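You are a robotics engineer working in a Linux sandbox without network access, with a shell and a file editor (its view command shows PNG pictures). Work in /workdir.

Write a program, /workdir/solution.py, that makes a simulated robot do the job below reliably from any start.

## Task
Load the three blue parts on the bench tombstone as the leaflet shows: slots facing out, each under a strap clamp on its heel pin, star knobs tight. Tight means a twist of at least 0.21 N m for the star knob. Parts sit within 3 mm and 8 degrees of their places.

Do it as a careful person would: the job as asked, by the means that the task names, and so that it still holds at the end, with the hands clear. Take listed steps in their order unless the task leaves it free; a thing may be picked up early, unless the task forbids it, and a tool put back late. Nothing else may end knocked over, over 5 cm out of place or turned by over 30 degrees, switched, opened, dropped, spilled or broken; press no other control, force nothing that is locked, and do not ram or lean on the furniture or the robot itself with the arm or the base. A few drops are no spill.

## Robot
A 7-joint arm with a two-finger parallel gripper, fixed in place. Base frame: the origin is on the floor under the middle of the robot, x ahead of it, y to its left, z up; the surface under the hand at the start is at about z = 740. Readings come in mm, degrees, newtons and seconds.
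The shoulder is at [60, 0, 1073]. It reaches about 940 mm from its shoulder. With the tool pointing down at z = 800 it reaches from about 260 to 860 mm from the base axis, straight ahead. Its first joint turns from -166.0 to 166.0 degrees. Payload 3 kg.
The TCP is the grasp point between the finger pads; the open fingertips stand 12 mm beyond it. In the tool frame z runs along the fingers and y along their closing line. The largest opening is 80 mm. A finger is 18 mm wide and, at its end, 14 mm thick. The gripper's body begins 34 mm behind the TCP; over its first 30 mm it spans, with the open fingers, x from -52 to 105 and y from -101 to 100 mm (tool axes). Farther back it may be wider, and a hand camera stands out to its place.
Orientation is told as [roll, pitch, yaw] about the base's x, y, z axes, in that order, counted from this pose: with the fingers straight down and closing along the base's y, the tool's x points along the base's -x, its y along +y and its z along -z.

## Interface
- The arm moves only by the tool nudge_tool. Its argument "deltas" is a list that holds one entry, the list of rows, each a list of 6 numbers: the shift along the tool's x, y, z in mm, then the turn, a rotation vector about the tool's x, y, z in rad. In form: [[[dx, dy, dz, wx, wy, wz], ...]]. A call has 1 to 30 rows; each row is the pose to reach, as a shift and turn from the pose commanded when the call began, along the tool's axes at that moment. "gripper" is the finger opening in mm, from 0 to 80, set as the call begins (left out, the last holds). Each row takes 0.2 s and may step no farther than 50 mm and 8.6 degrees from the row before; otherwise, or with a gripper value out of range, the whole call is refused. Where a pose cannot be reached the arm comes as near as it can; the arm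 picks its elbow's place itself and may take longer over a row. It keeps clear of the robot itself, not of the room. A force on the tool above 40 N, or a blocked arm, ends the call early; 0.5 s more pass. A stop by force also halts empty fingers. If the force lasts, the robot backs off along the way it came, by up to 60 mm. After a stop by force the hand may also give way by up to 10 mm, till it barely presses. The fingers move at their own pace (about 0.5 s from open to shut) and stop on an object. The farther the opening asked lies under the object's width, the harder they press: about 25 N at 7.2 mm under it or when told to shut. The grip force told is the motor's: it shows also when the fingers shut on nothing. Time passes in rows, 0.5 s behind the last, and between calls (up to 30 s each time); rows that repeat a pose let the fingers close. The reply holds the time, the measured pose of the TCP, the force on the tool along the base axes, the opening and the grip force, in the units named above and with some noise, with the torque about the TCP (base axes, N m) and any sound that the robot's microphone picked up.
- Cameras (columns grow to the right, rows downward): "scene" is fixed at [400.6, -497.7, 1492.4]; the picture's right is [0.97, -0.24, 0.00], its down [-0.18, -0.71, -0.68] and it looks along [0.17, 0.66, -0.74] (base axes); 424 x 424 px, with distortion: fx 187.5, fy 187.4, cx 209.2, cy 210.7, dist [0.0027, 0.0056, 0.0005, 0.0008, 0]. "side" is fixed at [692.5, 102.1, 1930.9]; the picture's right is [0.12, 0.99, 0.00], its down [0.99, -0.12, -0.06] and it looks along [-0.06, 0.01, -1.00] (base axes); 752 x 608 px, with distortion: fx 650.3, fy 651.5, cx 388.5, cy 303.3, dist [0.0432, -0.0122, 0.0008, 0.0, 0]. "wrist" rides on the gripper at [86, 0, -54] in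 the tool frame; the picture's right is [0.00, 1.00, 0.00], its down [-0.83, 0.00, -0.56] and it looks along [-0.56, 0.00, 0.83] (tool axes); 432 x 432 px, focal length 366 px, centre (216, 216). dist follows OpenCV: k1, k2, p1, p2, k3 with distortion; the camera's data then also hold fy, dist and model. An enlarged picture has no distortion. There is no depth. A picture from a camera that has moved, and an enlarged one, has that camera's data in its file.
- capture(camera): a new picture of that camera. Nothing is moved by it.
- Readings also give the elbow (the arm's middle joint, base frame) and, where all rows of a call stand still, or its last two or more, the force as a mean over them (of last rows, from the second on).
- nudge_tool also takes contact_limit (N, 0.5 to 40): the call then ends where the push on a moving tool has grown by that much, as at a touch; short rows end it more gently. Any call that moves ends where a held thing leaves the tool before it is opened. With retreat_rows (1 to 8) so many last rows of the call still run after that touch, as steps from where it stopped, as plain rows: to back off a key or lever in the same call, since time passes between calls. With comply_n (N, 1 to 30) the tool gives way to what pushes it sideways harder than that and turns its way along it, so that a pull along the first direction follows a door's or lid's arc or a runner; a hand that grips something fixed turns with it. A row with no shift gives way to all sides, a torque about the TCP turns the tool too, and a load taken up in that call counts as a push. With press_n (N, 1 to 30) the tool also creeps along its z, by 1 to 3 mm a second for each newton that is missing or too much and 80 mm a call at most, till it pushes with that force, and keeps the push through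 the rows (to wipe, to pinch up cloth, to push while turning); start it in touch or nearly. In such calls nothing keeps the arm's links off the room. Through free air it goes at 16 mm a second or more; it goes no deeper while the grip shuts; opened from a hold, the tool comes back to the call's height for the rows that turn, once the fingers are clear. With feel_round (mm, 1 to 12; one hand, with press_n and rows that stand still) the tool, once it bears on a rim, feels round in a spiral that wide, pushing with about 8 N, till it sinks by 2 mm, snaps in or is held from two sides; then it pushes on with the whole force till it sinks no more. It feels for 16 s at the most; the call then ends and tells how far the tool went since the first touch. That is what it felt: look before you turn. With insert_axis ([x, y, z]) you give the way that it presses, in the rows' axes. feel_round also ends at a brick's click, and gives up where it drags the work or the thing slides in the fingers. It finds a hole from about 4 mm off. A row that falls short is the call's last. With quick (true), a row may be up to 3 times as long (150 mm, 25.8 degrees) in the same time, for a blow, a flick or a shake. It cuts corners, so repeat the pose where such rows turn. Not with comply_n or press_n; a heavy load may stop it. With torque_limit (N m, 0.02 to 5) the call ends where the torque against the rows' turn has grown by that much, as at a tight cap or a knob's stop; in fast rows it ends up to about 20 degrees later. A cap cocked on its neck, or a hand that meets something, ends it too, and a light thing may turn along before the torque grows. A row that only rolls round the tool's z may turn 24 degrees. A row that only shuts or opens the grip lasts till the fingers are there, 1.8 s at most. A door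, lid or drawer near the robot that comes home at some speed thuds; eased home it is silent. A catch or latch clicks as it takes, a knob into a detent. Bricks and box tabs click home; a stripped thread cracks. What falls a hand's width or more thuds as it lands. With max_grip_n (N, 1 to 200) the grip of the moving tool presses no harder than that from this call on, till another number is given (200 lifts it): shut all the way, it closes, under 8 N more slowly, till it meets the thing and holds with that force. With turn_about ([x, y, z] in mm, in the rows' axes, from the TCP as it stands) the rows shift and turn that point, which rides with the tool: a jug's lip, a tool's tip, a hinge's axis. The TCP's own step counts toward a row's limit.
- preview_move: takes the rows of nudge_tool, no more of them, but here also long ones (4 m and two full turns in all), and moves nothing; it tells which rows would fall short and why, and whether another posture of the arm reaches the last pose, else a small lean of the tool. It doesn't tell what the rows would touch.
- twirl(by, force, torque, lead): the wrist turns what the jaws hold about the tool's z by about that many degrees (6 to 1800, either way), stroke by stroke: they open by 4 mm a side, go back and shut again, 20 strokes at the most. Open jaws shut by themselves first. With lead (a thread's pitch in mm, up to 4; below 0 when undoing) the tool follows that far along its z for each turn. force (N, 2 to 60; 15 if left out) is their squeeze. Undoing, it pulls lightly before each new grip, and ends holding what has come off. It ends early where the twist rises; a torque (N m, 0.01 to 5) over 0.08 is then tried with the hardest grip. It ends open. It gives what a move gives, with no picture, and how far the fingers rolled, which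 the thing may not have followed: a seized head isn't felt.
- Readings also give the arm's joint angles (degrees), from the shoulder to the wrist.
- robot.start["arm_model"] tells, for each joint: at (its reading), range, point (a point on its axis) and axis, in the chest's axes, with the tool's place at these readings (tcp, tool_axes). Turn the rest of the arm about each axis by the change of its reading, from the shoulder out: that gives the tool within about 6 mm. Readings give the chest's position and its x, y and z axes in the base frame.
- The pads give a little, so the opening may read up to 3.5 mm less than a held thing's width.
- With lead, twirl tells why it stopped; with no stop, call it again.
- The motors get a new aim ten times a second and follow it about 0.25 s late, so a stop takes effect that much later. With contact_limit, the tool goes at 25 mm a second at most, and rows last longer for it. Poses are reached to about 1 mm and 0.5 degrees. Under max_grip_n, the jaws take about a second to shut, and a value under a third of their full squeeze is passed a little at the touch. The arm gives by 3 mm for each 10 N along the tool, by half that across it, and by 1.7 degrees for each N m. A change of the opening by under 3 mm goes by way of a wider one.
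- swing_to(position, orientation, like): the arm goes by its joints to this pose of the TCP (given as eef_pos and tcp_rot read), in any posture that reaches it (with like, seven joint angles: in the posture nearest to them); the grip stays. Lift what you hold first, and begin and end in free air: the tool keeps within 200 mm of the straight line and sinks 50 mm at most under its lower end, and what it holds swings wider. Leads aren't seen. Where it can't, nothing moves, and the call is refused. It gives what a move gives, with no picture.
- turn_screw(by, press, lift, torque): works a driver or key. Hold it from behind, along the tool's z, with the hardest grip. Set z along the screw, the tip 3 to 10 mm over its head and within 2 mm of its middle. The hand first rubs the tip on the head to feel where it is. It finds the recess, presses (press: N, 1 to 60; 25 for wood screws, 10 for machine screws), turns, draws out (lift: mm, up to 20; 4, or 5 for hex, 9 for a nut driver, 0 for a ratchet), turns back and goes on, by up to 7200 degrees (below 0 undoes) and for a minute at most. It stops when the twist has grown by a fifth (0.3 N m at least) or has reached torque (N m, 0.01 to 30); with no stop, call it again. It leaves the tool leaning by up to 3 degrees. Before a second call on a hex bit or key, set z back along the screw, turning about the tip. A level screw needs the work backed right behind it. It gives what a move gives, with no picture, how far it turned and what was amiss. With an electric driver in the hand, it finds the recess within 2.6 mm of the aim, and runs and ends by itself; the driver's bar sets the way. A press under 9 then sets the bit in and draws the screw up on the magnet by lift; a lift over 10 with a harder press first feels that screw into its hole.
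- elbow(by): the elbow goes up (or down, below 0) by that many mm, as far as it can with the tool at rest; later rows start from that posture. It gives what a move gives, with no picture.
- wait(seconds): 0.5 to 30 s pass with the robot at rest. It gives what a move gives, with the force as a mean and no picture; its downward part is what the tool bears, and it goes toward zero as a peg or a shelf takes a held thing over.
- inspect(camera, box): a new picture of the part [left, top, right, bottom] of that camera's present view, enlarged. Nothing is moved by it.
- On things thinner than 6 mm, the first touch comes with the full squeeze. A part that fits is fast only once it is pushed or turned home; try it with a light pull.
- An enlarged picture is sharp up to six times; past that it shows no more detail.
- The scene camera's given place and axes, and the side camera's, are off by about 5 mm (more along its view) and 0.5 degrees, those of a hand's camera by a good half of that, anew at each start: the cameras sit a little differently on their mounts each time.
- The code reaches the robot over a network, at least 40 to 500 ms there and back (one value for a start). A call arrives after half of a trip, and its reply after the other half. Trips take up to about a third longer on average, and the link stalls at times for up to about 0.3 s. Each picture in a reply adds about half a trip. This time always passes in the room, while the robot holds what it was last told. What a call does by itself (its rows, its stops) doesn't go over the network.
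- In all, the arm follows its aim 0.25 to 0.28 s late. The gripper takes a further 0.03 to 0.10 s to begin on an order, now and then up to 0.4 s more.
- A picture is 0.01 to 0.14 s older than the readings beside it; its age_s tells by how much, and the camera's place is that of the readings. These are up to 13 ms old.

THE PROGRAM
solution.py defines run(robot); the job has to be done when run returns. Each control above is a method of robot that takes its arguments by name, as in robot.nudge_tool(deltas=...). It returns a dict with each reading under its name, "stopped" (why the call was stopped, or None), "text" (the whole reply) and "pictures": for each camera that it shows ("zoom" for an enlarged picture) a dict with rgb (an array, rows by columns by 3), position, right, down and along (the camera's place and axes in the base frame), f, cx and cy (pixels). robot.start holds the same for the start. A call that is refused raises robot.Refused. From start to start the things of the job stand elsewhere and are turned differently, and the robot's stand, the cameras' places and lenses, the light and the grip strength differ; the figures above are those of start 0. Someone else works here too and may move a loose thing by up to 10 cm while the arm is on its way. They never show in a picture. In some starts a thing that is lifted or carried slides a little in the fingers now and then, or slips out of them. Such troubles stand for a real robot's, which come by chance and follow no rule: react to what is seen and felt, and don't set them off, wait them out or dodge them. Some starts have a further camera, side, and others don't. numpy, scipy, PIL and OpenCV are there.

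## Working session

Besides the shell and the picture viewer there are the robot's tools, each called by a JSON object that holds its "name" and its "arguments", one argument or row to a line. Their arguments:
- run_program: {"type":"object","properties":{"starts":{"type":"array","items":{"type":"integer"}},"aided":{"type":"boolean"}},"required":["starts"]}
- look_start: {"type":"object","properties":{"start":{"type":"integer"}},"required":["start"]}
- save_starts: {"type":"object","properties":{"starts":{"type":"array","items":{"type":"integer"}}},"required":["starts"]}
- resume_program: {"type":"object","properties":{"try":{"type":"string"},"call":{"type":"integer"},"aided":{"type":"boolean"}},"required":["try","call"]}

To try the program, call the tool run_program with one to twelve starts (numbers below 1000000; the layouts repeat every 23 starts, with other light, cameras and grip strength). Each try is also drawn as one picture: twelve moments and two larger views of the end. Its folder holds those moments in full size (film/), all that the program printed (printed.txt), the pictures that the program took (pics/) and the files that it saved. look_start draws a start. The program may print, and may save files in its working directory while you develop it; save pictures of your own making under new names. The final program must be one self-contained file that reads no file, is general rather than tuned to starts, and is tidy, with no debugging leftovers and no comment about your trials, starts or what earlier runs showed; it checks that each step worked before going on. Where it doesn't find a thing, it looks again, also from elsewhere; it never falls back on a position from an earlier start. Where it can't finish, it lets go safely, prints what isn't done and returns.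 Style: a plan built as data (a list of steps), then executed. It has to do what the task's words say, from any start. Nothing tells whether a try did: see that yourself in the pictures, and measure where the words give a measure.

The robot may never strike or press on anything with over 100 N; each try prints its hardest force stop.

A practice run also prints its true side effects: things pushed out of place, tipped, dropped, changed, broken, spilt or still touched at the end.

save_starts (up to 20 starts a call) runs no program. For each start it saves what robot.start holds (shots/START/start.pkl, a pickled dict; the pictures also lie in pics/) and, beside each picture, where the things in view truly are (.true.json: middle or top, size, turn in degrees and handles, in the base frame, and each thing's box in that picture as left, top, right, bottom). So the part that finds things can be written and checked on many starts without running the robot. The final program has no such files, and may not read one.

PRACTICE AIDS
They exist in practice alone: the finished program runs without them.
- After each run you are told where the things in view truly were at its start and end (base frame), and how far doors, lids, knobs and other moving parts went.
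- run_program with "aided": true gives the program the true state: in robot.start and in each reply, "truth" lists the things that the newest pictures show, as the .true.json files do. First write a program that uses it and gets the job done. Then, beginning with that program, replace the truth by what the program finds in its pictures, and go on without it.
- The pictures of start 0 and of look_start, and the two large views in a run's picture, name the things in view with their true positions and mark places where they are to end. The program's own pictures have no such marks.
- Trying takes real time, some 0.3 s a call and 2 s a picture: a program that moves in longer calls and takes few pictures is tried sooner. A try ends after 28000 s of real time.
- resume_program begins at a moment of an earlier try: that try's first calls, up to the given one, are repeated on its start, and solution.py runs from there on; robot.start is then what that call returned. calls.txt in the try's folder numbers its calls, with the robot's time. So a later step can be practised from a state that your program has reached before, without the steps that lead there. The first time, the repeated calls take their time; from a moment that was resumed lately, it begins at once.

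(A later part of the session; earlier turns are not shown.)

View /workdir/v/a.png

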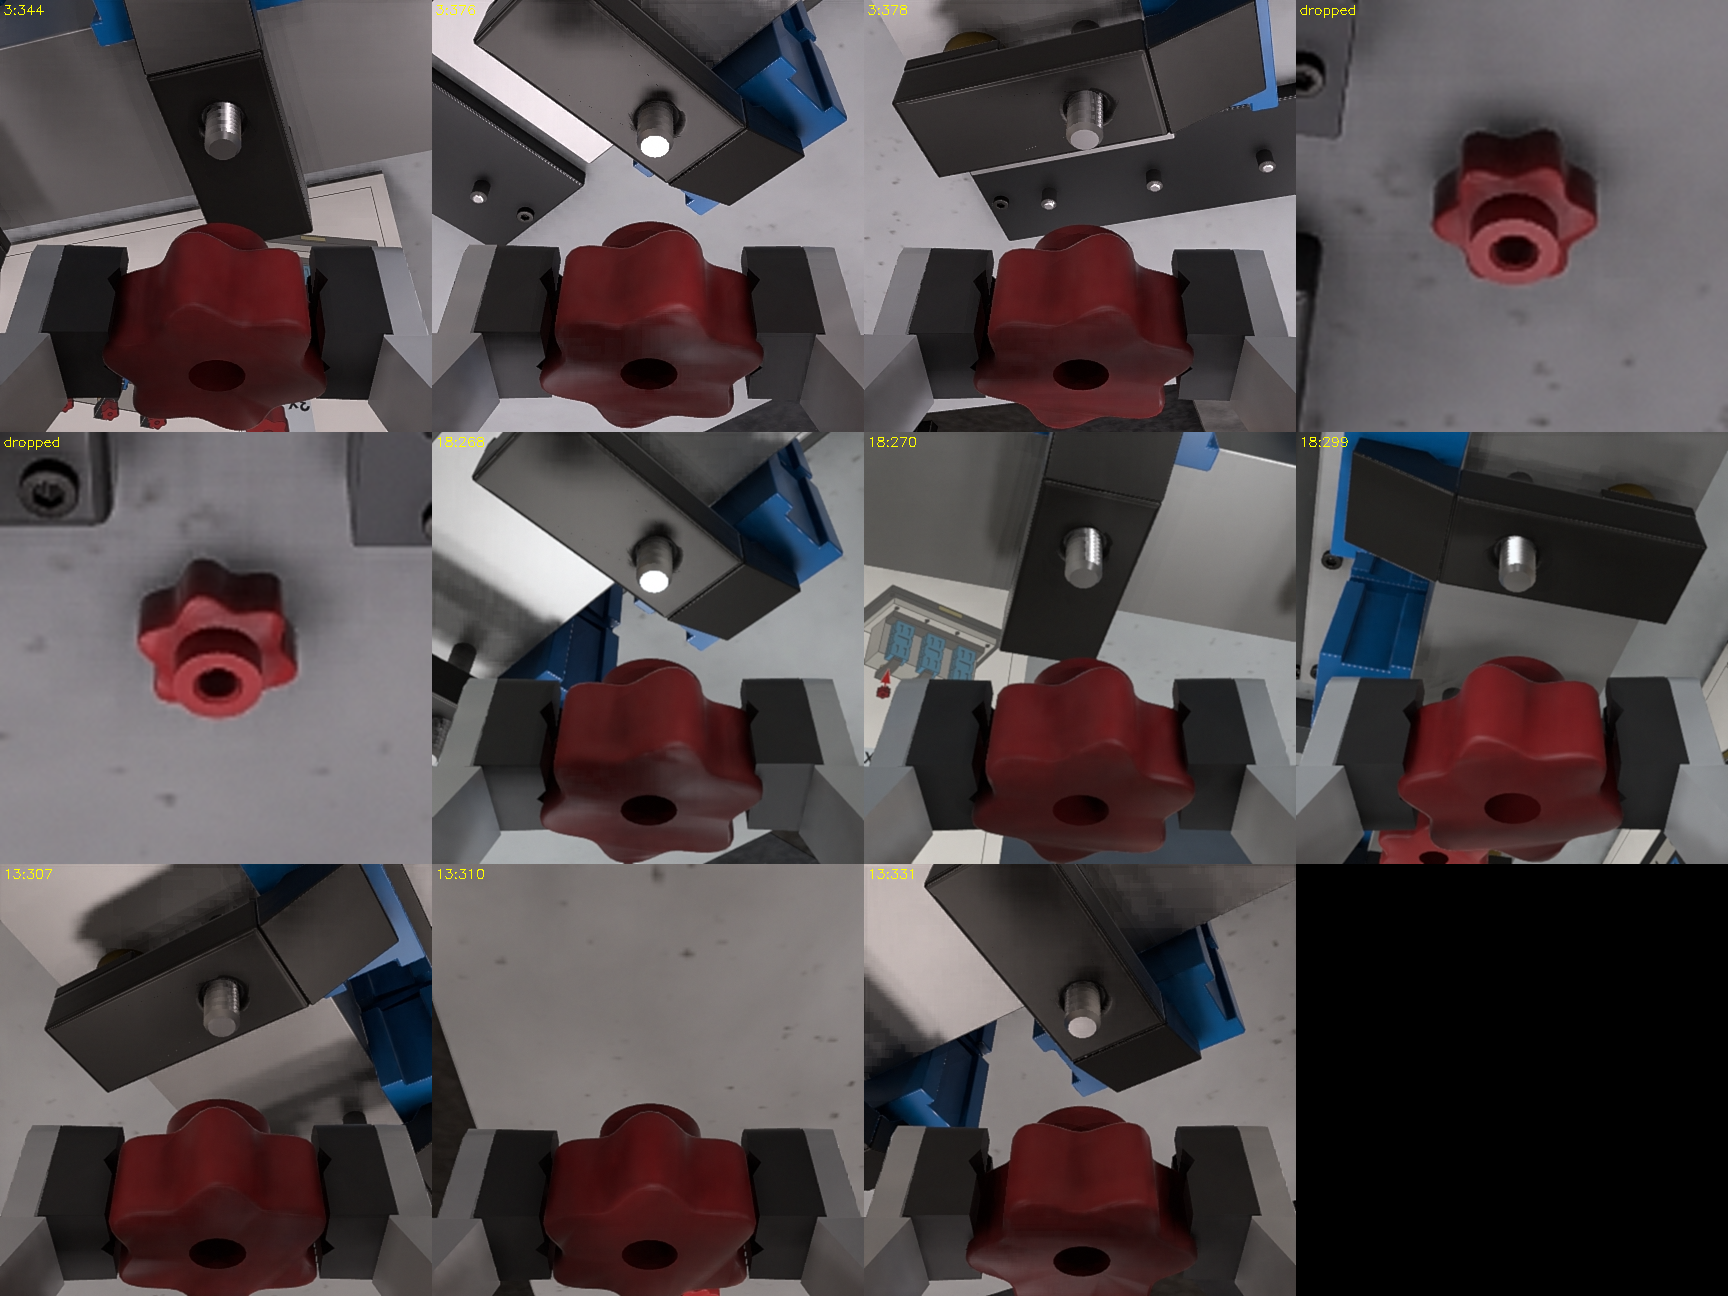

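```bash
cd /workdir; wc -l src/*.py; ls runs | tail -20
```

```text
Rack, bar, table (x -380..440, y+-615) ARE fixed in the bench frame; only the leaflet varies (foot x 195..260, yaw +-10). Survey dataset for all 23 layouts: runs/011-015 (ds.py: rundir(n), views(dir), truth(n); benches.pkl = (bench, cam correction)); last 13 views = 5 calib + 8 overhead. Bench fit good to 0.3mm; accept guess if single-view fit share>0.6. Start tool pose varies (z>=1069, rot 0).
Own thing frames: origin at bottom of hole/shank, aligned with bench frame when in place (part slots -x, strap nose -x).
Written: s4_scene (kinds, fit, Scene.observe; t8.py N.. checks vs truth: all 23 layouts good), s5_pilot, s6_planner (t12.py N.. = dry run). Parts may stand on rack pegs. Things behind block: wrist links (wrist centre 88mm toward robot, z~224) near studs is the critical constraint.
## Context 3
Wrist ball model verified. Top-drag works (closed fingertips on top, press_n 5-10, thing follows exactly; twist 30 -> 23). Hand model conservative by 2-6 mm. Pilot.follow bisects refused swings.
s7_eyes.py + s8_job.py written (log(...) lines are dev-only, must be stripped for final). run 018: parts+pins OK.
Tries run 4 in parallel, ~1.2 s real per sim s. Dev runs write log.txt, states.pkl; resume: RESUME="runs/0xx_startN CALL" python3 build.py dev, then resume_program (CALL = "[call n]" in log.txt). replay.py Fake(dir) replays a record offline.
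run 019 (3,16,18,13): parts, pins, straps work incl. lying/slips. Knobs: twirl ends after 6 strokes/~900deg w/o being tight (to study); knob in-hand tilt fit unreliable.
   50 src/dev.py
  219 src/s1_geometry.py
  142 src/s2_arm.py
  301 src/s3_camera.py
  317 src/s4_scene.py
  104 src/s5_pilot.py
  232 src/s6_planner.py
  109 src/s7_eyes.py
  300 src/s8_job.py
 1774 total
012_start9
013_start13
013_start14
013_start15
013_start16
013_start17
013_start18
013_start19
013_start20
013_start21
013_start22
014_start12
015_start12
016_start0
017_start0
018_start0
019_start13
019_start16
019_start18
019_start3
```

```bash
cd /workdir; cat src/s8_job.py
```

```text
# ---------------------------------------------------------------- handling

class Hands:
    """Takes things, sets them down and fits them."""

    TOUCH = 5.0
    TIGHTENING_TORQUE = 0.3
    THREAD_PITCH = 1.25

    def __init__(self, eyes):
        self.eyes, self.pilot, self.scene, self.arm = eyes, eyes.pilot, eyes.scene, eyes.pilot.arm
        self.held = None
        self.width = 0.0
        self.setbacks = 0

    def hold(self, held):
        """Note what is in the hand, with its pose in the tool frame."""
        self.held = held
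        self.pilot.load = held.boxes if held else Boxes()

    def grasp(self):
        return Grasps(inverse(self.held.pose)[None], np.array([self.width]), np.zeros(1))

    def shortfall(self, tool, step):
        """Go gently to a tool pose; tell how far above it something stopped the hand."""
        self.arm.line(tool, step=step, contact_limit=self.TOUCH)
        if self.held and self.arm.opening < self.width - 6:
            raise Trouble(f"the {self.held.kind.name} slipped out")
        return self.arm.tool[2, 3] - tool[2, 3]

    def lower(self, tool, step=10.0):
        if self.shortfall(tool, step) > 2.5:
            raise Trouble("something is in the way")

    def come_over(self, thing, tool, joints):
        """Bring the fingertips just over a thing, look once more, and return the tool pose put right."""
        self.pilot.hover(tool, joints)
        tips = fingers(self.arm.opening).at(tool).corners()[..., 2].min()
        lift = shift((np.vstack(thing.pieces)[:, 2].max() - tips + 14) * Z)
        self.lower(lift @ tool)
        correction = self.eyes.confirm(thing)
        if correction is None:
            raise Trouble(f"the {thing.kind.name} is not where it was")
        self.pilot.align(lift @ correction @ tool)
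        return correction @ tool

    def take(self, pick):
        thing = pick.thing
        self.arm.grip(pick.opening)
        tool = self.come_over(thing, pick.tool, pick.joints)
        self.lower(tool, 3.0)
        self.arm.grip(0)
        log(f"  gripped {self.arm.opening} off {(inverse(tool) @ self.arm.tool)[:3, 3].round(1)}")
        if abs(self.arm.opening - pick.grasp.widths[0] + 0.5) > 3.5:
            self.arm.grip(pick.opening)
            raise Trouble(f"the fingers did not shut well on the {thing.kind.name}")
        miss = (inverse(tool) @ self.arm.tool)[:3, 3] * [1, 0, 1]
        self.scene.things.remove(thing)
        self.width, self.setbacks = self.arm.opening, 0
        self.hold(Thing(thing.kind, shift(-miss) @ inverse(pick.grasp.frames[0])))
        if not self.pilot.rise():
            raise Trouble(f"the {thing.kind.name} did not come up well")

    def drag(self, thing, first, joints, last):
        """Press the shut fingertips on a thing and draw it over the table."""
        self.arm.grip(0)
        tool = self.come_over(thing, first, joints)
        if abs(self.shortfall(shift(-4 * Z) @ tool, 1.5) - 4) > 3:
            raise Trouble(f"the fingertips did not meet the top of the {thing.kind.name}")
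        press = dict(press_n=10 if thing.kind is STRAP else 6, insert_axis=(-tool[2, :3]).tolist())
        self.arm.stand(5, **press)
        self.arm.line(last @ inverse(first) @ self.arm.aim, step=9, turn_step=2, **press)
        thing.pose = self.arm.tool @ inverse(first) @ thing.pose
        self.arm.stand(1)
        self.pilot.rise()

    def come_with(self, plan):
        """Bring the held thing over the pose that a plan gives for its grasp, however it has slid."""
        for _ in range(3):
            target, joints, final = plan(self.grasp())
            tool = target @ inverse(self.held.pose)
            self.pilot.hover(tool, joints)
            seen = self.eyes.in_hand(self.held)
            if seen is None and not final:
                return target, final
            if seen is None:
                raise Trouble(f"the {self.held.kind.name} is not seen in the hand")
            change = seen.pose @ inverse(self.held.pose)
            self.hold(seen)
            if np.linalg.norm(change[:3, 3]) < 2.5 and np.linalg.norm(rotation_vector(change)) < 3:
                return target, final
        raise Trouble(f"the {self.held.kind.name} keeps sliding")

    def let_go(self, pose_, station=None):
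        self.scene.things.append(Thing(self.held.kind, pose_, station))
        self.hold(None)
        self.arm.grip(self.width + 2 * Planner.RELEASE_GAP)

    def set_down(self, target):
        tool = target @ inverse(self.held.pose)
        self.lower(shift(10 * Z) @ tool)
        self.pilot.align(shift(8 * Z) @ tool)
        if self.shortfall(shift(-2 * Z) @ tool, 1.0) > 8:
            raise Trouble("something is in the way")
        self.let_go(target)
        self.pilot.rise()

    def insert(self, target, station):
        """Slide the held thing on its dowel or stud or into its hole, and let go only once it is well in."""
        kind = self.held.kind
        seat = self.scene.place_for(kind, station)
        tool = target @ inverse(self.held.pose)
        early = moved(target, kind.points)[:, 2].min() - seat[2, 3]
        entry = shift((kind.depth - early + 3.5) * Z) @ tool
        if kind is PART:
            off_the_face = shift(-5 * seat[:3, 0])
            self.arm.line(shift(*(off_the_face @ entry)[:2, 3], self.arm.aim[2, 3]) @ pose(entry[:3, :3]))
            self.lower(off_the_face @ shift(2 * Z) @ entry)
        else:
            self.lower(shift(5 * Z) @ entry)
        self.pilot.align(entry)
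        log(f"  entry off {(self.arm.tool - entry)[:3, 3].round(1)}")
        beyond = 0 if kind is PIN else 2.5
        left = self.shortfall(shift(-beyond * Z) @ tool, 1.0) - beyond + early
        log(f"  left {left:.1f} early {early:.1f} off {(self.arm.tool - tool)[:3, 3].round(1)} force {self.arm.reading['ft_force']}")
        if kind is not KNOB and left > kind.depth - 4.5:
            reading = self.arm.stand(3, press_n=8, feel_round=3, insert_axis=(-tool[2, :3]).tolist())
            left = self.arm.tool[2, 3] - tool[2, 3] + early
            log(f"  felt: left {left:.1f} off {(self.arm.tool - tool)[:3, 3].round(1)} {reading['text'].splitlines()[-1]}")
            if left > kind.depth - 4.5:
                raise Trouble(f"the {kind.name} did not go in")
        if kind is KNOB:
            self.start_thread()
        self.let_go(seat, station)
        if kind is KNOB:
            self.screw_down()
        self.pilot.rise()

    def start_thread(self):
        before = self.arm.tool
        self.arm.stand(4, press_n=4)
        self.arm.line(self.arm.aim @ turn(Z, 120), press_n=4, turn_step=12)
        log(f"  turned {(self.arm.tool - before)[:3, 3].round(1)} {self.arm.reading['ft_force']} {self.arm.reading['wrist_torque']} {self.arm.stopped} {self.arm.joints}")
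        self.arm.stand(1)
        free = self.arm.line(shift(4 * Z) @ self.arm.aim, step=0.5, contact_limit=7)
        log(f"  pulled {free} {(self.arm.tool - before)[:3, 3].round(1)} {self.arm.reading['ft_force']}")

    def screw_down(self):
        for _ in range(4):
            reading = self.arm.call("twirl", by=1800, force=15, torque=self.TIGHTENING_TORQUE, lead=self.THREAD_PITCH)
            log(f"  twirl z {self.arm.tool[2, 3]:.1f} " + " | ".join(reading["text"].splitlines()[12:]))
            if reading["fingers rolled"] < 1700:
                break
        self.arm.grip(0)
        before = self.arm.tool
        self.arm.line(self.arm.aim @ turn(Z, 30), turn_step=1, torque_limit=0.25)
        log(f"  test {rotation_vector(inverse(before) @ self.arm.tool).round(1)} {self.arm.reading['wrist_torque']} {self.arm.stopped} {self.arm.opening}")
        self.arm.grip(self.arm.opening + 10)


# ---------------------------------------------------------------- the job

@dataclass(frozen=True)
class Step:
    action: str
    kind: Kind = None
    station: float = None

    def __str__(self):
        where = "" if self.station is None else f" at the {dict(zip(STATIONS, ('middle', 'left', 'right')))[self.station]} station"
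        return self.action + (f" {self.kind.name}" if self.kind else "") + where


def layer(kind):
    return [Step("load", kind, station) for station in STATIONS] + [Step("inspect", kind)]


PLAN = ([Step("survey")] + layer(PART) + [Step("clear")] + layer(PIN) + layer(STRAP) + layer(KNOB) + [Step("withdraw")])
TRIES_PER_STEP = 8


class Job:
    """Carries out the steps of the plan."""

    def __init__(self, robot):
        self.arm, self.scene = Arm(robot), Scene()
        self.pilot = Pilot(self.arm, self.scene)
        self.eyes = Eyes(self.pilot)
        self.hands = Hands(self.eyes)
        self.planner = Planner(self.arm.kinematics, self.scene)
        self.finished = set()
        self.troubled = False

    def is_done(self, step):
        return self.scene.loaded(step.kind, step.station) if step.action == "load" else step in self.finished

    def survey(self, step):
        self.eyes.survey(self.eyes.find_bench())
        self.finished.add(step)

    def inspect(self, step):
        self.eyes.inspect()
        self.finished.add(step)

    def clear(self, step):
        """Bring out what the arm could no longer reach once the tombstone is loaded."""
        fixed = self.scene.obstacles(*self.scene.things, table=False)
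        full = sum((kind.boxes.at(self.scene.place_for(kind, station)) for kind in KINDS for station in STATIONS), fixed)
        for thing in self.scene.things:
            if thing.station is None and not any(self.planner.picks(thing, full.grown(1))):
                log(f"  clearing {thing.kind.name}")
                return self.move(thing, None)
        self.finished.add(step)

    def load(self, step):
        if self.scene.missing(step.kind):
            self.eyes.survey()
        things = self.scene.loose(step.kind)
        if not things:
            raise Trouble(f"no {step.kind.name} is to be seen")
        picks = [self.planner.best_pick(thing, step.station) for thing in things]
        self.move(things[int(np.argmin([pick.cost if pick else np.inf for pick in picks]))], step.station)

    def move(self, thing, station):
        """Take a thing one stage on its way to a station or, with none, to a free spot."""
        self.eyes.examine(thing.middle, 3 if thing.kind is PART else 2)
        found = [other for other in self.scene.near(thing.middle, 130) if other.kind is thing.kind]
        if not found:
            raise Trouble(f"the {thing.kind.name} is gone from its place")
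        thing = found[0]
        pick = self.planner.best_pick(thing, station)
        if pick is None:
            return self.make_room(thing)
        log(f"  {thing.kind.name} at {thing.middle.round(1)} cost {pick.cost:.1f} lean {angle_between(pick.tool[:3, 2], -Z):.0f} grasp {pick.grasp.frames[0][:3, 3].round(1)}")
        self.hands.take(pick)
        self.deliver(station)

    def make_room(self, thing):
        """Drag a thing that is hemmed in to where it can be taken, or else take a neighbour away."""
        obstacles = self.scene.obstacles(thing, table=False)
        if np.ptp(np.vstack(thing.pieces)[:, 2]) < 30:
            for margin in (0, -3):
                drag = self.planner.best_drag(thing, obstacles.grown(margin))
                if drag:
                    log(f"  dragging {thing.kind.name} by {(drag[2] - drag[0])[:3, 3].round()}")
                    return self.hands.drag(thing, *drag)
        for other in self.scene.near(thing.middle, 170)[1:]:
            if self.planner.best_pick(other, None):
                return self.move(other, None)
        raise Trouble(f"the {thing.kind.name} cannot be reached")

    def deliver(self, station):
        kind = self.hands.held.kind
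        target, final = self.hands.come_with(lambda grasp: self.planner.best_place(kind, station, grasp))
        if final:
            self.hands.insert(target, station)
        else:
            log(f"  staging at {target[:3, 3].round()}")
            self.hands.set_down(target)

    def attempt(self, step):
        """Work on a step, having first come back into free air and dealt with what the last try left."""
        if self.troubled:
            self.troubled = False
            self.arm.stand(2)
            lost = self.hands.held and self.arm.opening < self.hands.width - 6
            if lost:
                self.hands.hold(None)
            self.pilot.rise()
            if lost:
                self.eyes.survey()
        if self.hands.held:
            self.hands.setbacks += 1
            self.deliver(step.station if self.hands.held.kind is step.kind and self.hands.setbacks < 3 else None)
        else:
            getattr(self, step.action)(step)

    def withdraw(self, step):
        self.arm.grip(FULL_OPENING)
        self.eyes.look((-120, 0, 0), 480)
        self.finished.add(step)


def run(robot):
    job = Job(robot)
    tries = dict.fromkeys(PLAN, 0)
    while pending := [step for step in PLAN if not job.is_done(step)]:
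        step = pending[0]
        tries[step] += 1
        if tries[step] > TRIES_PER_STEP:
            break
        log(f"{step} ({job.arm.reading['clock']:.0f} s)")
        try:
            job.attempt(step)
        except Trouble as trouble:
            print(f"{step}: {trouble}")
            job.troubled = True
    print("Not done: " + "; ".join(map(str, pending)) if pending else "The tombstone is loaded.")
```

```bash
cd /workdir; cat src/s1_geometry.py src/s2_arm.py
```

```text
"""Load three blue parts on the bench tombstone: parts, heel pins, strap clamps, star knobs.

Everything is found with the wrist camera, by fitting known shapes to its pictures.
Lengths are in mm and angles in degrees. A pose is a 4 x 4 matrix.
"""
from dataclasses import dataclass, field

import cv2
import numpy as np
from scipy.ndimage import map_coordinates
from scipy.spatial.transform import Rotation


class Trouble(Exception):
    """Something did not go as planned; the caller may look again and retry."""


# ---------------------------------------------------------------- poses and boxes

X, Y, Z = np.eye(3)


def pose(rotation=None, position=(0, 0, 0)):
    T = np.eye(4)
    if rotation is not None:
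        T[:3, :3] = rotation
    T[:3, 3] = position
    return T


def shift(*position):
    return pose(None, np.ravel(position))


def turn(axis, degrees=1.0):
    return pose(Rotation.from_rotvec(np.radians(degrees) * np.asarray(axis, float)).as_matrix())


def inverse(T):
    return np.linalg.inv(T)


def moved(T, points):
    return np.asarray(points, float) @ T[:3, :3].T + T[:3, 3]


def turned_in_place(T, rotation):
    """T turned about its own origin by a rotation given in the outer frame."""
    return pose(rotation[:3, :3] @ T[:3, :3], T[:3, 3])


def rotation_vector(R):
    return Rotation.from_matrix(R[..., :3, :3]).as_rotvec(degrees=True)


def unit(v):
    return v / np.maximum(np.linalg.norm(v, axis=-1, keepdims=True), 1e-9)


def angle_between(a, b):
    return np.degrees(np.arccos(np.clip(np.sum(unit(a) * unit(b), -1), -1, 1)))


def swing_onto(a, b):
    """The shortest rotation that takes direction a to direction b."""
    axis = np.cross(a, b)
    if np.linalg.norm(axis) < 1e-6:
        axis = np.cross(a, X if abs(a[0]) < 0.7 else Y)
    return turn(unit(axis), angle_between(a, b))


def heading(v):
    return np.degrees(np.arctan2(v[1], v[0]))


def distance(A, B):
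    return float(np.linalg.norm(A[:3, 3] - B[:3, 3]))


def between(A, B, share):
    rotation = turn(rotation_vector(B[:3, :3] @ A[:3, :3].T), share)
    return shift(share * (B[:3, 3] - A[:3, 3])) @ turned_in_place(A, rotation)


CORNERS = np.array([[x, y, z] for x in (-1, 1) for y in (-1, 1) for z in (-1, 1)], float)


class Boxes:
    """Oriented boxes: frames (..., n, 4, 4) and half sizes (n, 3)."""

    def __init__(self, frames=np.zeros((0, 4, 4)), halves=np.zeros((0, 3))):
        self.frames, self.halves = frames, halves

    @staticmethod
    def spanning(*spans):
        """Boxes from rows of (x0, x1, y0, y1, z0, z1)."""
        spans = np.array(spans, float).reshape(-1, 3, 2)
        return Boxes(np.array([shift(s.mean(1)) for s in spans]), np.abs(spans[..., 1] - spans[..., 0]) / 2)

    def __add__(self, other):
        return Boxes(np.concatenate([self.frames, other.frames], -3), np.concatenate([self.halves, other.halves]))

    def __getitem__(self, index):
        return Boxes(self.frames[..., index, :, :], self.halves[index])

    def at(self, T):
        return Boxes(T[..., None, :, :] @ self.frames, self.halves)

    def grown(self, margin):
        return Boxes(self.frames, self.halves + margin)

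    def corners(self):
        local = CORNERS * self.halves[:, None]
        return local @ np.swapaxes(self.frames[..., :3, :3], -1, -2) + self.frames[..., None, :3, 3]

    def distances(self, points):
        """From each point to the nearest box."""
        result = np.full(points.shape[:-1], np.inf)
        for frame, half in zip(self.frames, self.halves):
            outside = np.maximum(np.abs((points - frame[:3, 3]) @ frame[:3, :3]) - half, 0)
            result = np.minimum(result, np.linalg.norm(outside, axis=-1))
        return result

    def gaps(self, others, enough=40.0):
        """For each box, a lower bound of its distance to the nearest of the others."""
        frames = self.frames.reshape(-1, 4, 4)
        halves = np.broadcast_to(self.halves, self.frames.shape[:-2] + (3,)).reshape(-1, 3)
        result = np.full(len(frames), float(enough))
        for frame, half in zip(others.frames, others.halves):
            offset = (frames[:, :3, 3] - frame[:3, 3]) @ frame[:3, :3]
            outside = np.linalg.norm(np.maximum(np.abs(offset) - half, 0), axis=1)
            near = np.flatnonzero(outside - np.linalg.norm(halves, axis=1) < result)
            if not len(near):
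                continue
            own = np.swapaxes(frames[near, :3, :3], 1, 2) @ frame[:3, :3]
            crossed = unit(np.cross(own[:, :, None], np.eye(3)).reshape(-1, 9, 3) + 1e-6 * Z)
            axes = np.concatenate([np.broadcast_to(np.eye(3), own.shape), own, crossed], 1)
            apart = np.abs(axes @ offset[near, :, None])[..., 0] - np.abs(axes) @ half
            apart -= (np.abs(axes @ np.swapaxes(own, 1, 2)) @ halves[near, :, None])[..., 0]
            result[near] = np.minimum(result[near], apart.max(1))
        return result.reshape(self.frames.shape[:-2])

    def entries(self, origin, targets):
        """Where the lines from origin (0) through the targets (1) first enter a box."""
        if not len(self.halves):
            return np.full(len(targets), np.inf)
        axes = self.frames[:, :3, :3]
        start = (origin - self.frames[:, None, :3, 3]) @ axes
        way = (targets - origin) @ axes + 1e-9
        low, high = (-self.halves[:, None] - start) / way, (self.halves[:, None] - start) / way
        enter, leave = np.minimum(low, high).max(2), np.maximum(low, high).min(2)
        return np.where((enter < leave) & (enter > 0), enter, np.inf).min(0)


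def ring(radius, z, count=24):
    angles = np.linspace(0, 2 * np.pi, count, endpoint=False)
    return np.c_[radius * np.cos(angles), radius * np.sin(angles), np.full(count, z)]


def lathe(*profile):
    return np.vstack([ring(radius, z) for radius, z in profile])


def bevelled(boxes, bevel):
    return list(np.concatenate([boxes.grown(-bevel * (1 - axis)).corners() for axis in np.eye(3)], 1))


def extruded(half_width, *profile):
    return np.array([[x, y, z] for y in (-half_width, half_width) for x, z in profile], float)


# ---------------------------------------------------------------- the hand

DOWN = pose(np.diag([-1.0, 1.0, -1.0]))
CAMERA_MOUNT = pose(np.array([[0, 1, 0], [-0.8272, 0, -0.5619], [-0.5619, 0, 0.8272]]).T, (86, 0, -54))
CAMERA_PITCH = 34.2
FINGERTIP = 12.0
FULL_OPENING = 80.0
HAND_BODY = (Boxes.spanning((-21, 21, -101, 101, -50, -34), (-32, 32, -104, 104, -126, -50),
                            (-52, -20, -17, 17, -77, -37), (30, 80, -6, 6, -96, -60),
                            (-46, 46, -46, 46, -265, -100), (-45, 45, -102, -40, -148, -102))
             + Boxes.spanning((-13, 13, -14, 14, -24, -1)).at(CAMERA_MOUNT))


def fingers(opening):
    spans = []
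    for side in (-1, 1):
        inner = side * opening / 2
        spans += [(-9.5, 9.5, inner, inner + side * 14, -12, FINGERTIP),
                  (-10.5, 10.5, inner + side * 5, inner + side * 26, -36, -12)]
    return Boxes.spanning(*spans)


# ---------------------------------------------------------------- the bench
# The bench frame has its origin on the table under the middle of the tombstone's
# loading face; x runs into the tombstone and z up.

TABLE_HEIGHT = 740.0
STATIONS = (0.0, 90.0, -90.0)
BLOCK_TOP, LEDGE_TOP, DOWEL_TOP, STUD_TOP = 147.0, 58.0, 74.0, 186.0
DOWEL_X, STUD_X, HOLE_X = -14.7, 15.8, 45.8

BLOCK = Boxes.spanning((0, 65.6, -134.4, 134.4, 0, BLOCK_TOP))
LEDGE = Boxes.spanning((-36, 0, -134.4, 134.4, 0, LEDGE_TOP))
PLATE = Boxes.spanning((-61, 89.6, -150.6, 150.6, 0, 38))
PALLET = Boxes.spanning((-80, 100, -174.8, 174.8, 0, 20))
RACKS = Boxes.spanning((-80.4, 100, -251.3, -219.6, 0, 21.5), (-84, 143, 256, 344, 0, 12))
PEGS = Boxes.spanning(*[(x - 6, x + 6, 294, 306, 12, 26) for x in (-40, 30, 100)])
DOWELS = Boxes.spanning(*[(DOWEL_X - 6, DOWEL_X + 6, y - 6, y + 6, LEDGE_TOP, DOWEL_TOP) for y in STATIONS])
STUDS = Boxes.spanning(*[(STUD_X - 4, STUD_X + 4, y - 4, y + 4, BLOCK_TOP, STUD_TOP) for y in STATIONS])
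SCREW_HEADS = Boxes.spanning((-56, -45, -141, 141, 38, 42))
FIXTURE = BLOCK + LEDGE + PLATE + PALLET + RACKS
TABLE = Boxes.spanning((-380, 440, -615, 615, -60, 0))

# The leaflet's frame: x runs up the slanted board from the middle of its foot.
LEAFLET = Boxes.spanning((-4, 308, -220, 220, -130, 7))
LEAFLET_SLOPE = 60.0
LEAFLET_DRAWINGS = ([(35, 105, -195, -57, 1.0), (30, 70, -42, 91, 1.0), (70, 110, -15, 70, 1.0), (30, 80, 110, 192, 0.5),
                     (117, 141, 104, 128, 1.0)] + [(164, 210, y - 42, y + 42, 0.5) for y in (-150, -50, 50, 150)])


# ---------------------------------------------------------------- the arm

def tool_pose(reading):
    rotation = Rotation.from_euler("xyz", reading["tcp_rot"], degrees=True).as_matrix()
    return pose(rotation @ DOWN[:3, :3], reading["eef_pos"])


class Kinematics:
    """The arm's joints and links, for many postures at once."""

    JOINT_MARGIN = 4.0
    STRAIGHTEST_ELBOW = 36.0
    # Along the sixth axis, back along the fifth, radius.
    WRIST_BALLS = np.array([(-16, 0, 51), (18, 0, 51), (50, 0, 51), (82, 0, 50), (85, 50, 42), (85, 100, 38), (75, 150, 38),
                            (40, 200, 55), (0, 240, 62), (0, 300, 62), (0, 360, 62)], float)

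    def __init__(self, start):
        model = start["arm_model"]
        chest = pose(np.array(start["chest axes"]).T, start["chest position"])
        self.rest = np.array(model["at"])
        self.points = moved(chest, model["point"])
        self.axes = unit(np.array(model["axis"]) @ chest[:3, :3].T)
        self.tool = chest @ pose(np.array(model["tool_axes"]).T, model["tcp"])
        self.shoulder = self.points[1]
        self.low, self.high = (np.array(model["range"]) + [self.JOINT_MARGIN, -self.JOINT_MARGIN]).T
        self.low[3] = self.STRAIGHTEST_ELBOW

    def forward(self, joints):
        """Tool poses, and each joint's point and axis, for postures (n, 7)."""
        T = np.tile(np.eye(4), (len(joints), 1, 1))
        points, axes = [], []
        for point, axis, angles in zip(self.points, self.axes, np.radians(joints - self.rest).T):
            points.append(T[:, :3, :3] @ point + T[:, :3, 3])
            axes.append(T[:, :3, :3] @ axis)
            step = np.tile(np.eye(4), (len(joints), 1, 1))
            step[:, :3, :3] = Rotation.from_rotvec(angles[:, None] * axis).as_matrix()
            step[:, :3, 3] = point - step[:, :3, :3] @ point
            T = T @ step
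        return T @ self.tool, np.stack(points, 1), np.stack(axes, 1)

    def solve(self, tools, seeds=None):
        """Postures for tool poses (n, 4, 4), elbow up or near the seeds, and which are reached."""
        if seeds is None:
            bearing = heading((tools[:, :3, 3] - self.shoulder).T)
            upright = tools[:, :3, 1] - tools[:, :3, 2] * (tools[:, 2, 1] / (tools[:, 2, 2] - 1))[:, None]
            roll = bearing - heading(upright.T) + 90
            middle = (self.low[6] + self.high[6]) / 2
            joints = np.tile([0.0, 25, 0, 100, 0, 55, 0], (len(tools), 1))
            joints[:, 0], joints[:, 6] = bearing, (roll - middle + 180) % 360 - 180 + middle
            rounds, centring = 36, 24
        else:
            joints = np.array(np.broadcast_to(seeds, (len(tools), 7)), float)
            rounds, centring = 14, 0
        for count in range(rounds):
            now, points, axes = self.forward(joints)
            error = np.c_[(tools[:, :3, 3] - now[:, :3, 3]) / 300,
                          np.radians(rotation_vector(tools @ inverse(now)))]
            rates = np.concatenate([np.cross(axes, now[:, None, :3, 3] - points) / 300, axes], 2)
            rates[(joints <= self.low) | (joints >= self.high)] *= 0.15
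            spread = rates @ np.linalg.inv(np.swapaxes(rates, 1, 2) @ rates + 1e-4 * np.eye(6))
            wish = np.zeros_like(joints)
            wish[:, 2] = -0.3 * np.radians(joints[:, 2]) * (count < centring)
            step = wish + (spread @ (error - (wish[:, None] @ rates)[:, 0])[..., None])[..., 0]
            step *= np.minimum(1, 0.35 / (np.abs(step).max(1, keepdims=True) + 1e-9))
            joints = np.clip(joints + np.degrees(step), self.low, self.high)
        return joints, np.abs(error).max(1) < 1e-3

    def link_gaps(self, joints, obstacles):
        """How far the wrist and the forearm, taken as rows of balls, stay from the obstacles."""
        _, points, axes = self.forward(joints)
        aside, back, radius = self.WRIST_BALLS.T
        centres = points[:, 5, None] + aside[:, None] * axes[:, 5, None] - back[:, None] * axes[:, 4, None]
        bridge = (points[:, 5] + points[:, 6] - axes[:, 6] * np.sum((points[:, 6] - points[:, 5]) * axes[:, 6], 1)[:, None]) / 2
        return np.minimum((obstacles.distances(centres) - radius).min(1), obstacles.distances(bridge) - 48)


class Arm:
    """The robot's controls, in terms of tool poses."""

    def __init__(self, robot):
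        self.robot = robot
        self.kinematics = Kinematics(robot.start)
        self.note(robot.start)
        self.aim = self.tool

    def note(self, reading):
        self.reading = reading
        self.tool = tool_pose(reading)
        self.joints = np.array(reading["joint angles"])
        self.opening = reading["gripper_width"]
        self.stopped = reading["stopped"]

    def swing(self, tool, joints=None):
        """Go through free air by the joints, which lands more exactly than a nudge; tell whether it could."""
        angles = Rotation.from_matrix(tool[:3, :3] @ DOWN[:3, :3]).as_euler("xyz", degrees=True)
        like = self.joints if joints is None else joints
        try:
            self.note(self.robot.swing_to(position=tool[:3, 3].tolist(), orientation=angles.tolist(),
                                          like=like.tolist()))
        except self.robot.Refused:
            return False
        self.aim = self.tool if self.stopped else tool
        if self.stopped:
            raise Trouble(f"the arm was stopped on its way ({self.stopped})")
        return True

    def line(self, tool, step=30.0, turn_step=5.0, rest=0, **options):
        """Go straight to a pose; tell whether the way was free."""
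        while True:
            way = inverse(self.aim) @ tool
            whole = np.r_[way[:3, 3], np.radians(rotation_vector(way))]
            count = int(max(np.linalg.norm(whole[:3]) / step, np.linalg.norm(whole[3:]) / np.radians(turn_step))) + 1
            now = min(count, 30 - rest)
            rows = [(whole * min(k + 1, now) / count).tolist() for k in range(now + rest)]
            self.note(self.robot.nudge_tool(deltas=[rows], **options))
            self.aim = between(self.aim, tool, now / count)
            if self.stopped or distance(self.aim, self.tool) > 8:
                self.aim = self.tool
                return False
            if now == count:
                return True

    def grip(self, opening):
        self.line(self.aim, rest=2, gripper=float(np.clip(opening, 0, FULL_OPENING)))

    def call(self, control, **arguments):
        """Use a control that leaves the tool in a place of its own choosing."""
        self.note(getattr(self.robot, control)(**arguments))
        self.aim = self.tool
        return self.reading

    def stand(self, rows=3, **options):
        return self.call("nudge_tool", deltas=[[[0.0] * 6] * rows], **options)


def looking_at(point, range_, yaw, slant):
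    """The tool pose whose camera sees a point from that far, slanted from straight above."""
    tool = turn(Z, yaw) @ turn(Y, CAMERA_PITCH - slant) @ DOWN
    camera = tool @ CAMERA_MOUNT
    return shift(point - camera[:3, 2] * range_ - camera[:3, 3]) @ tool
```

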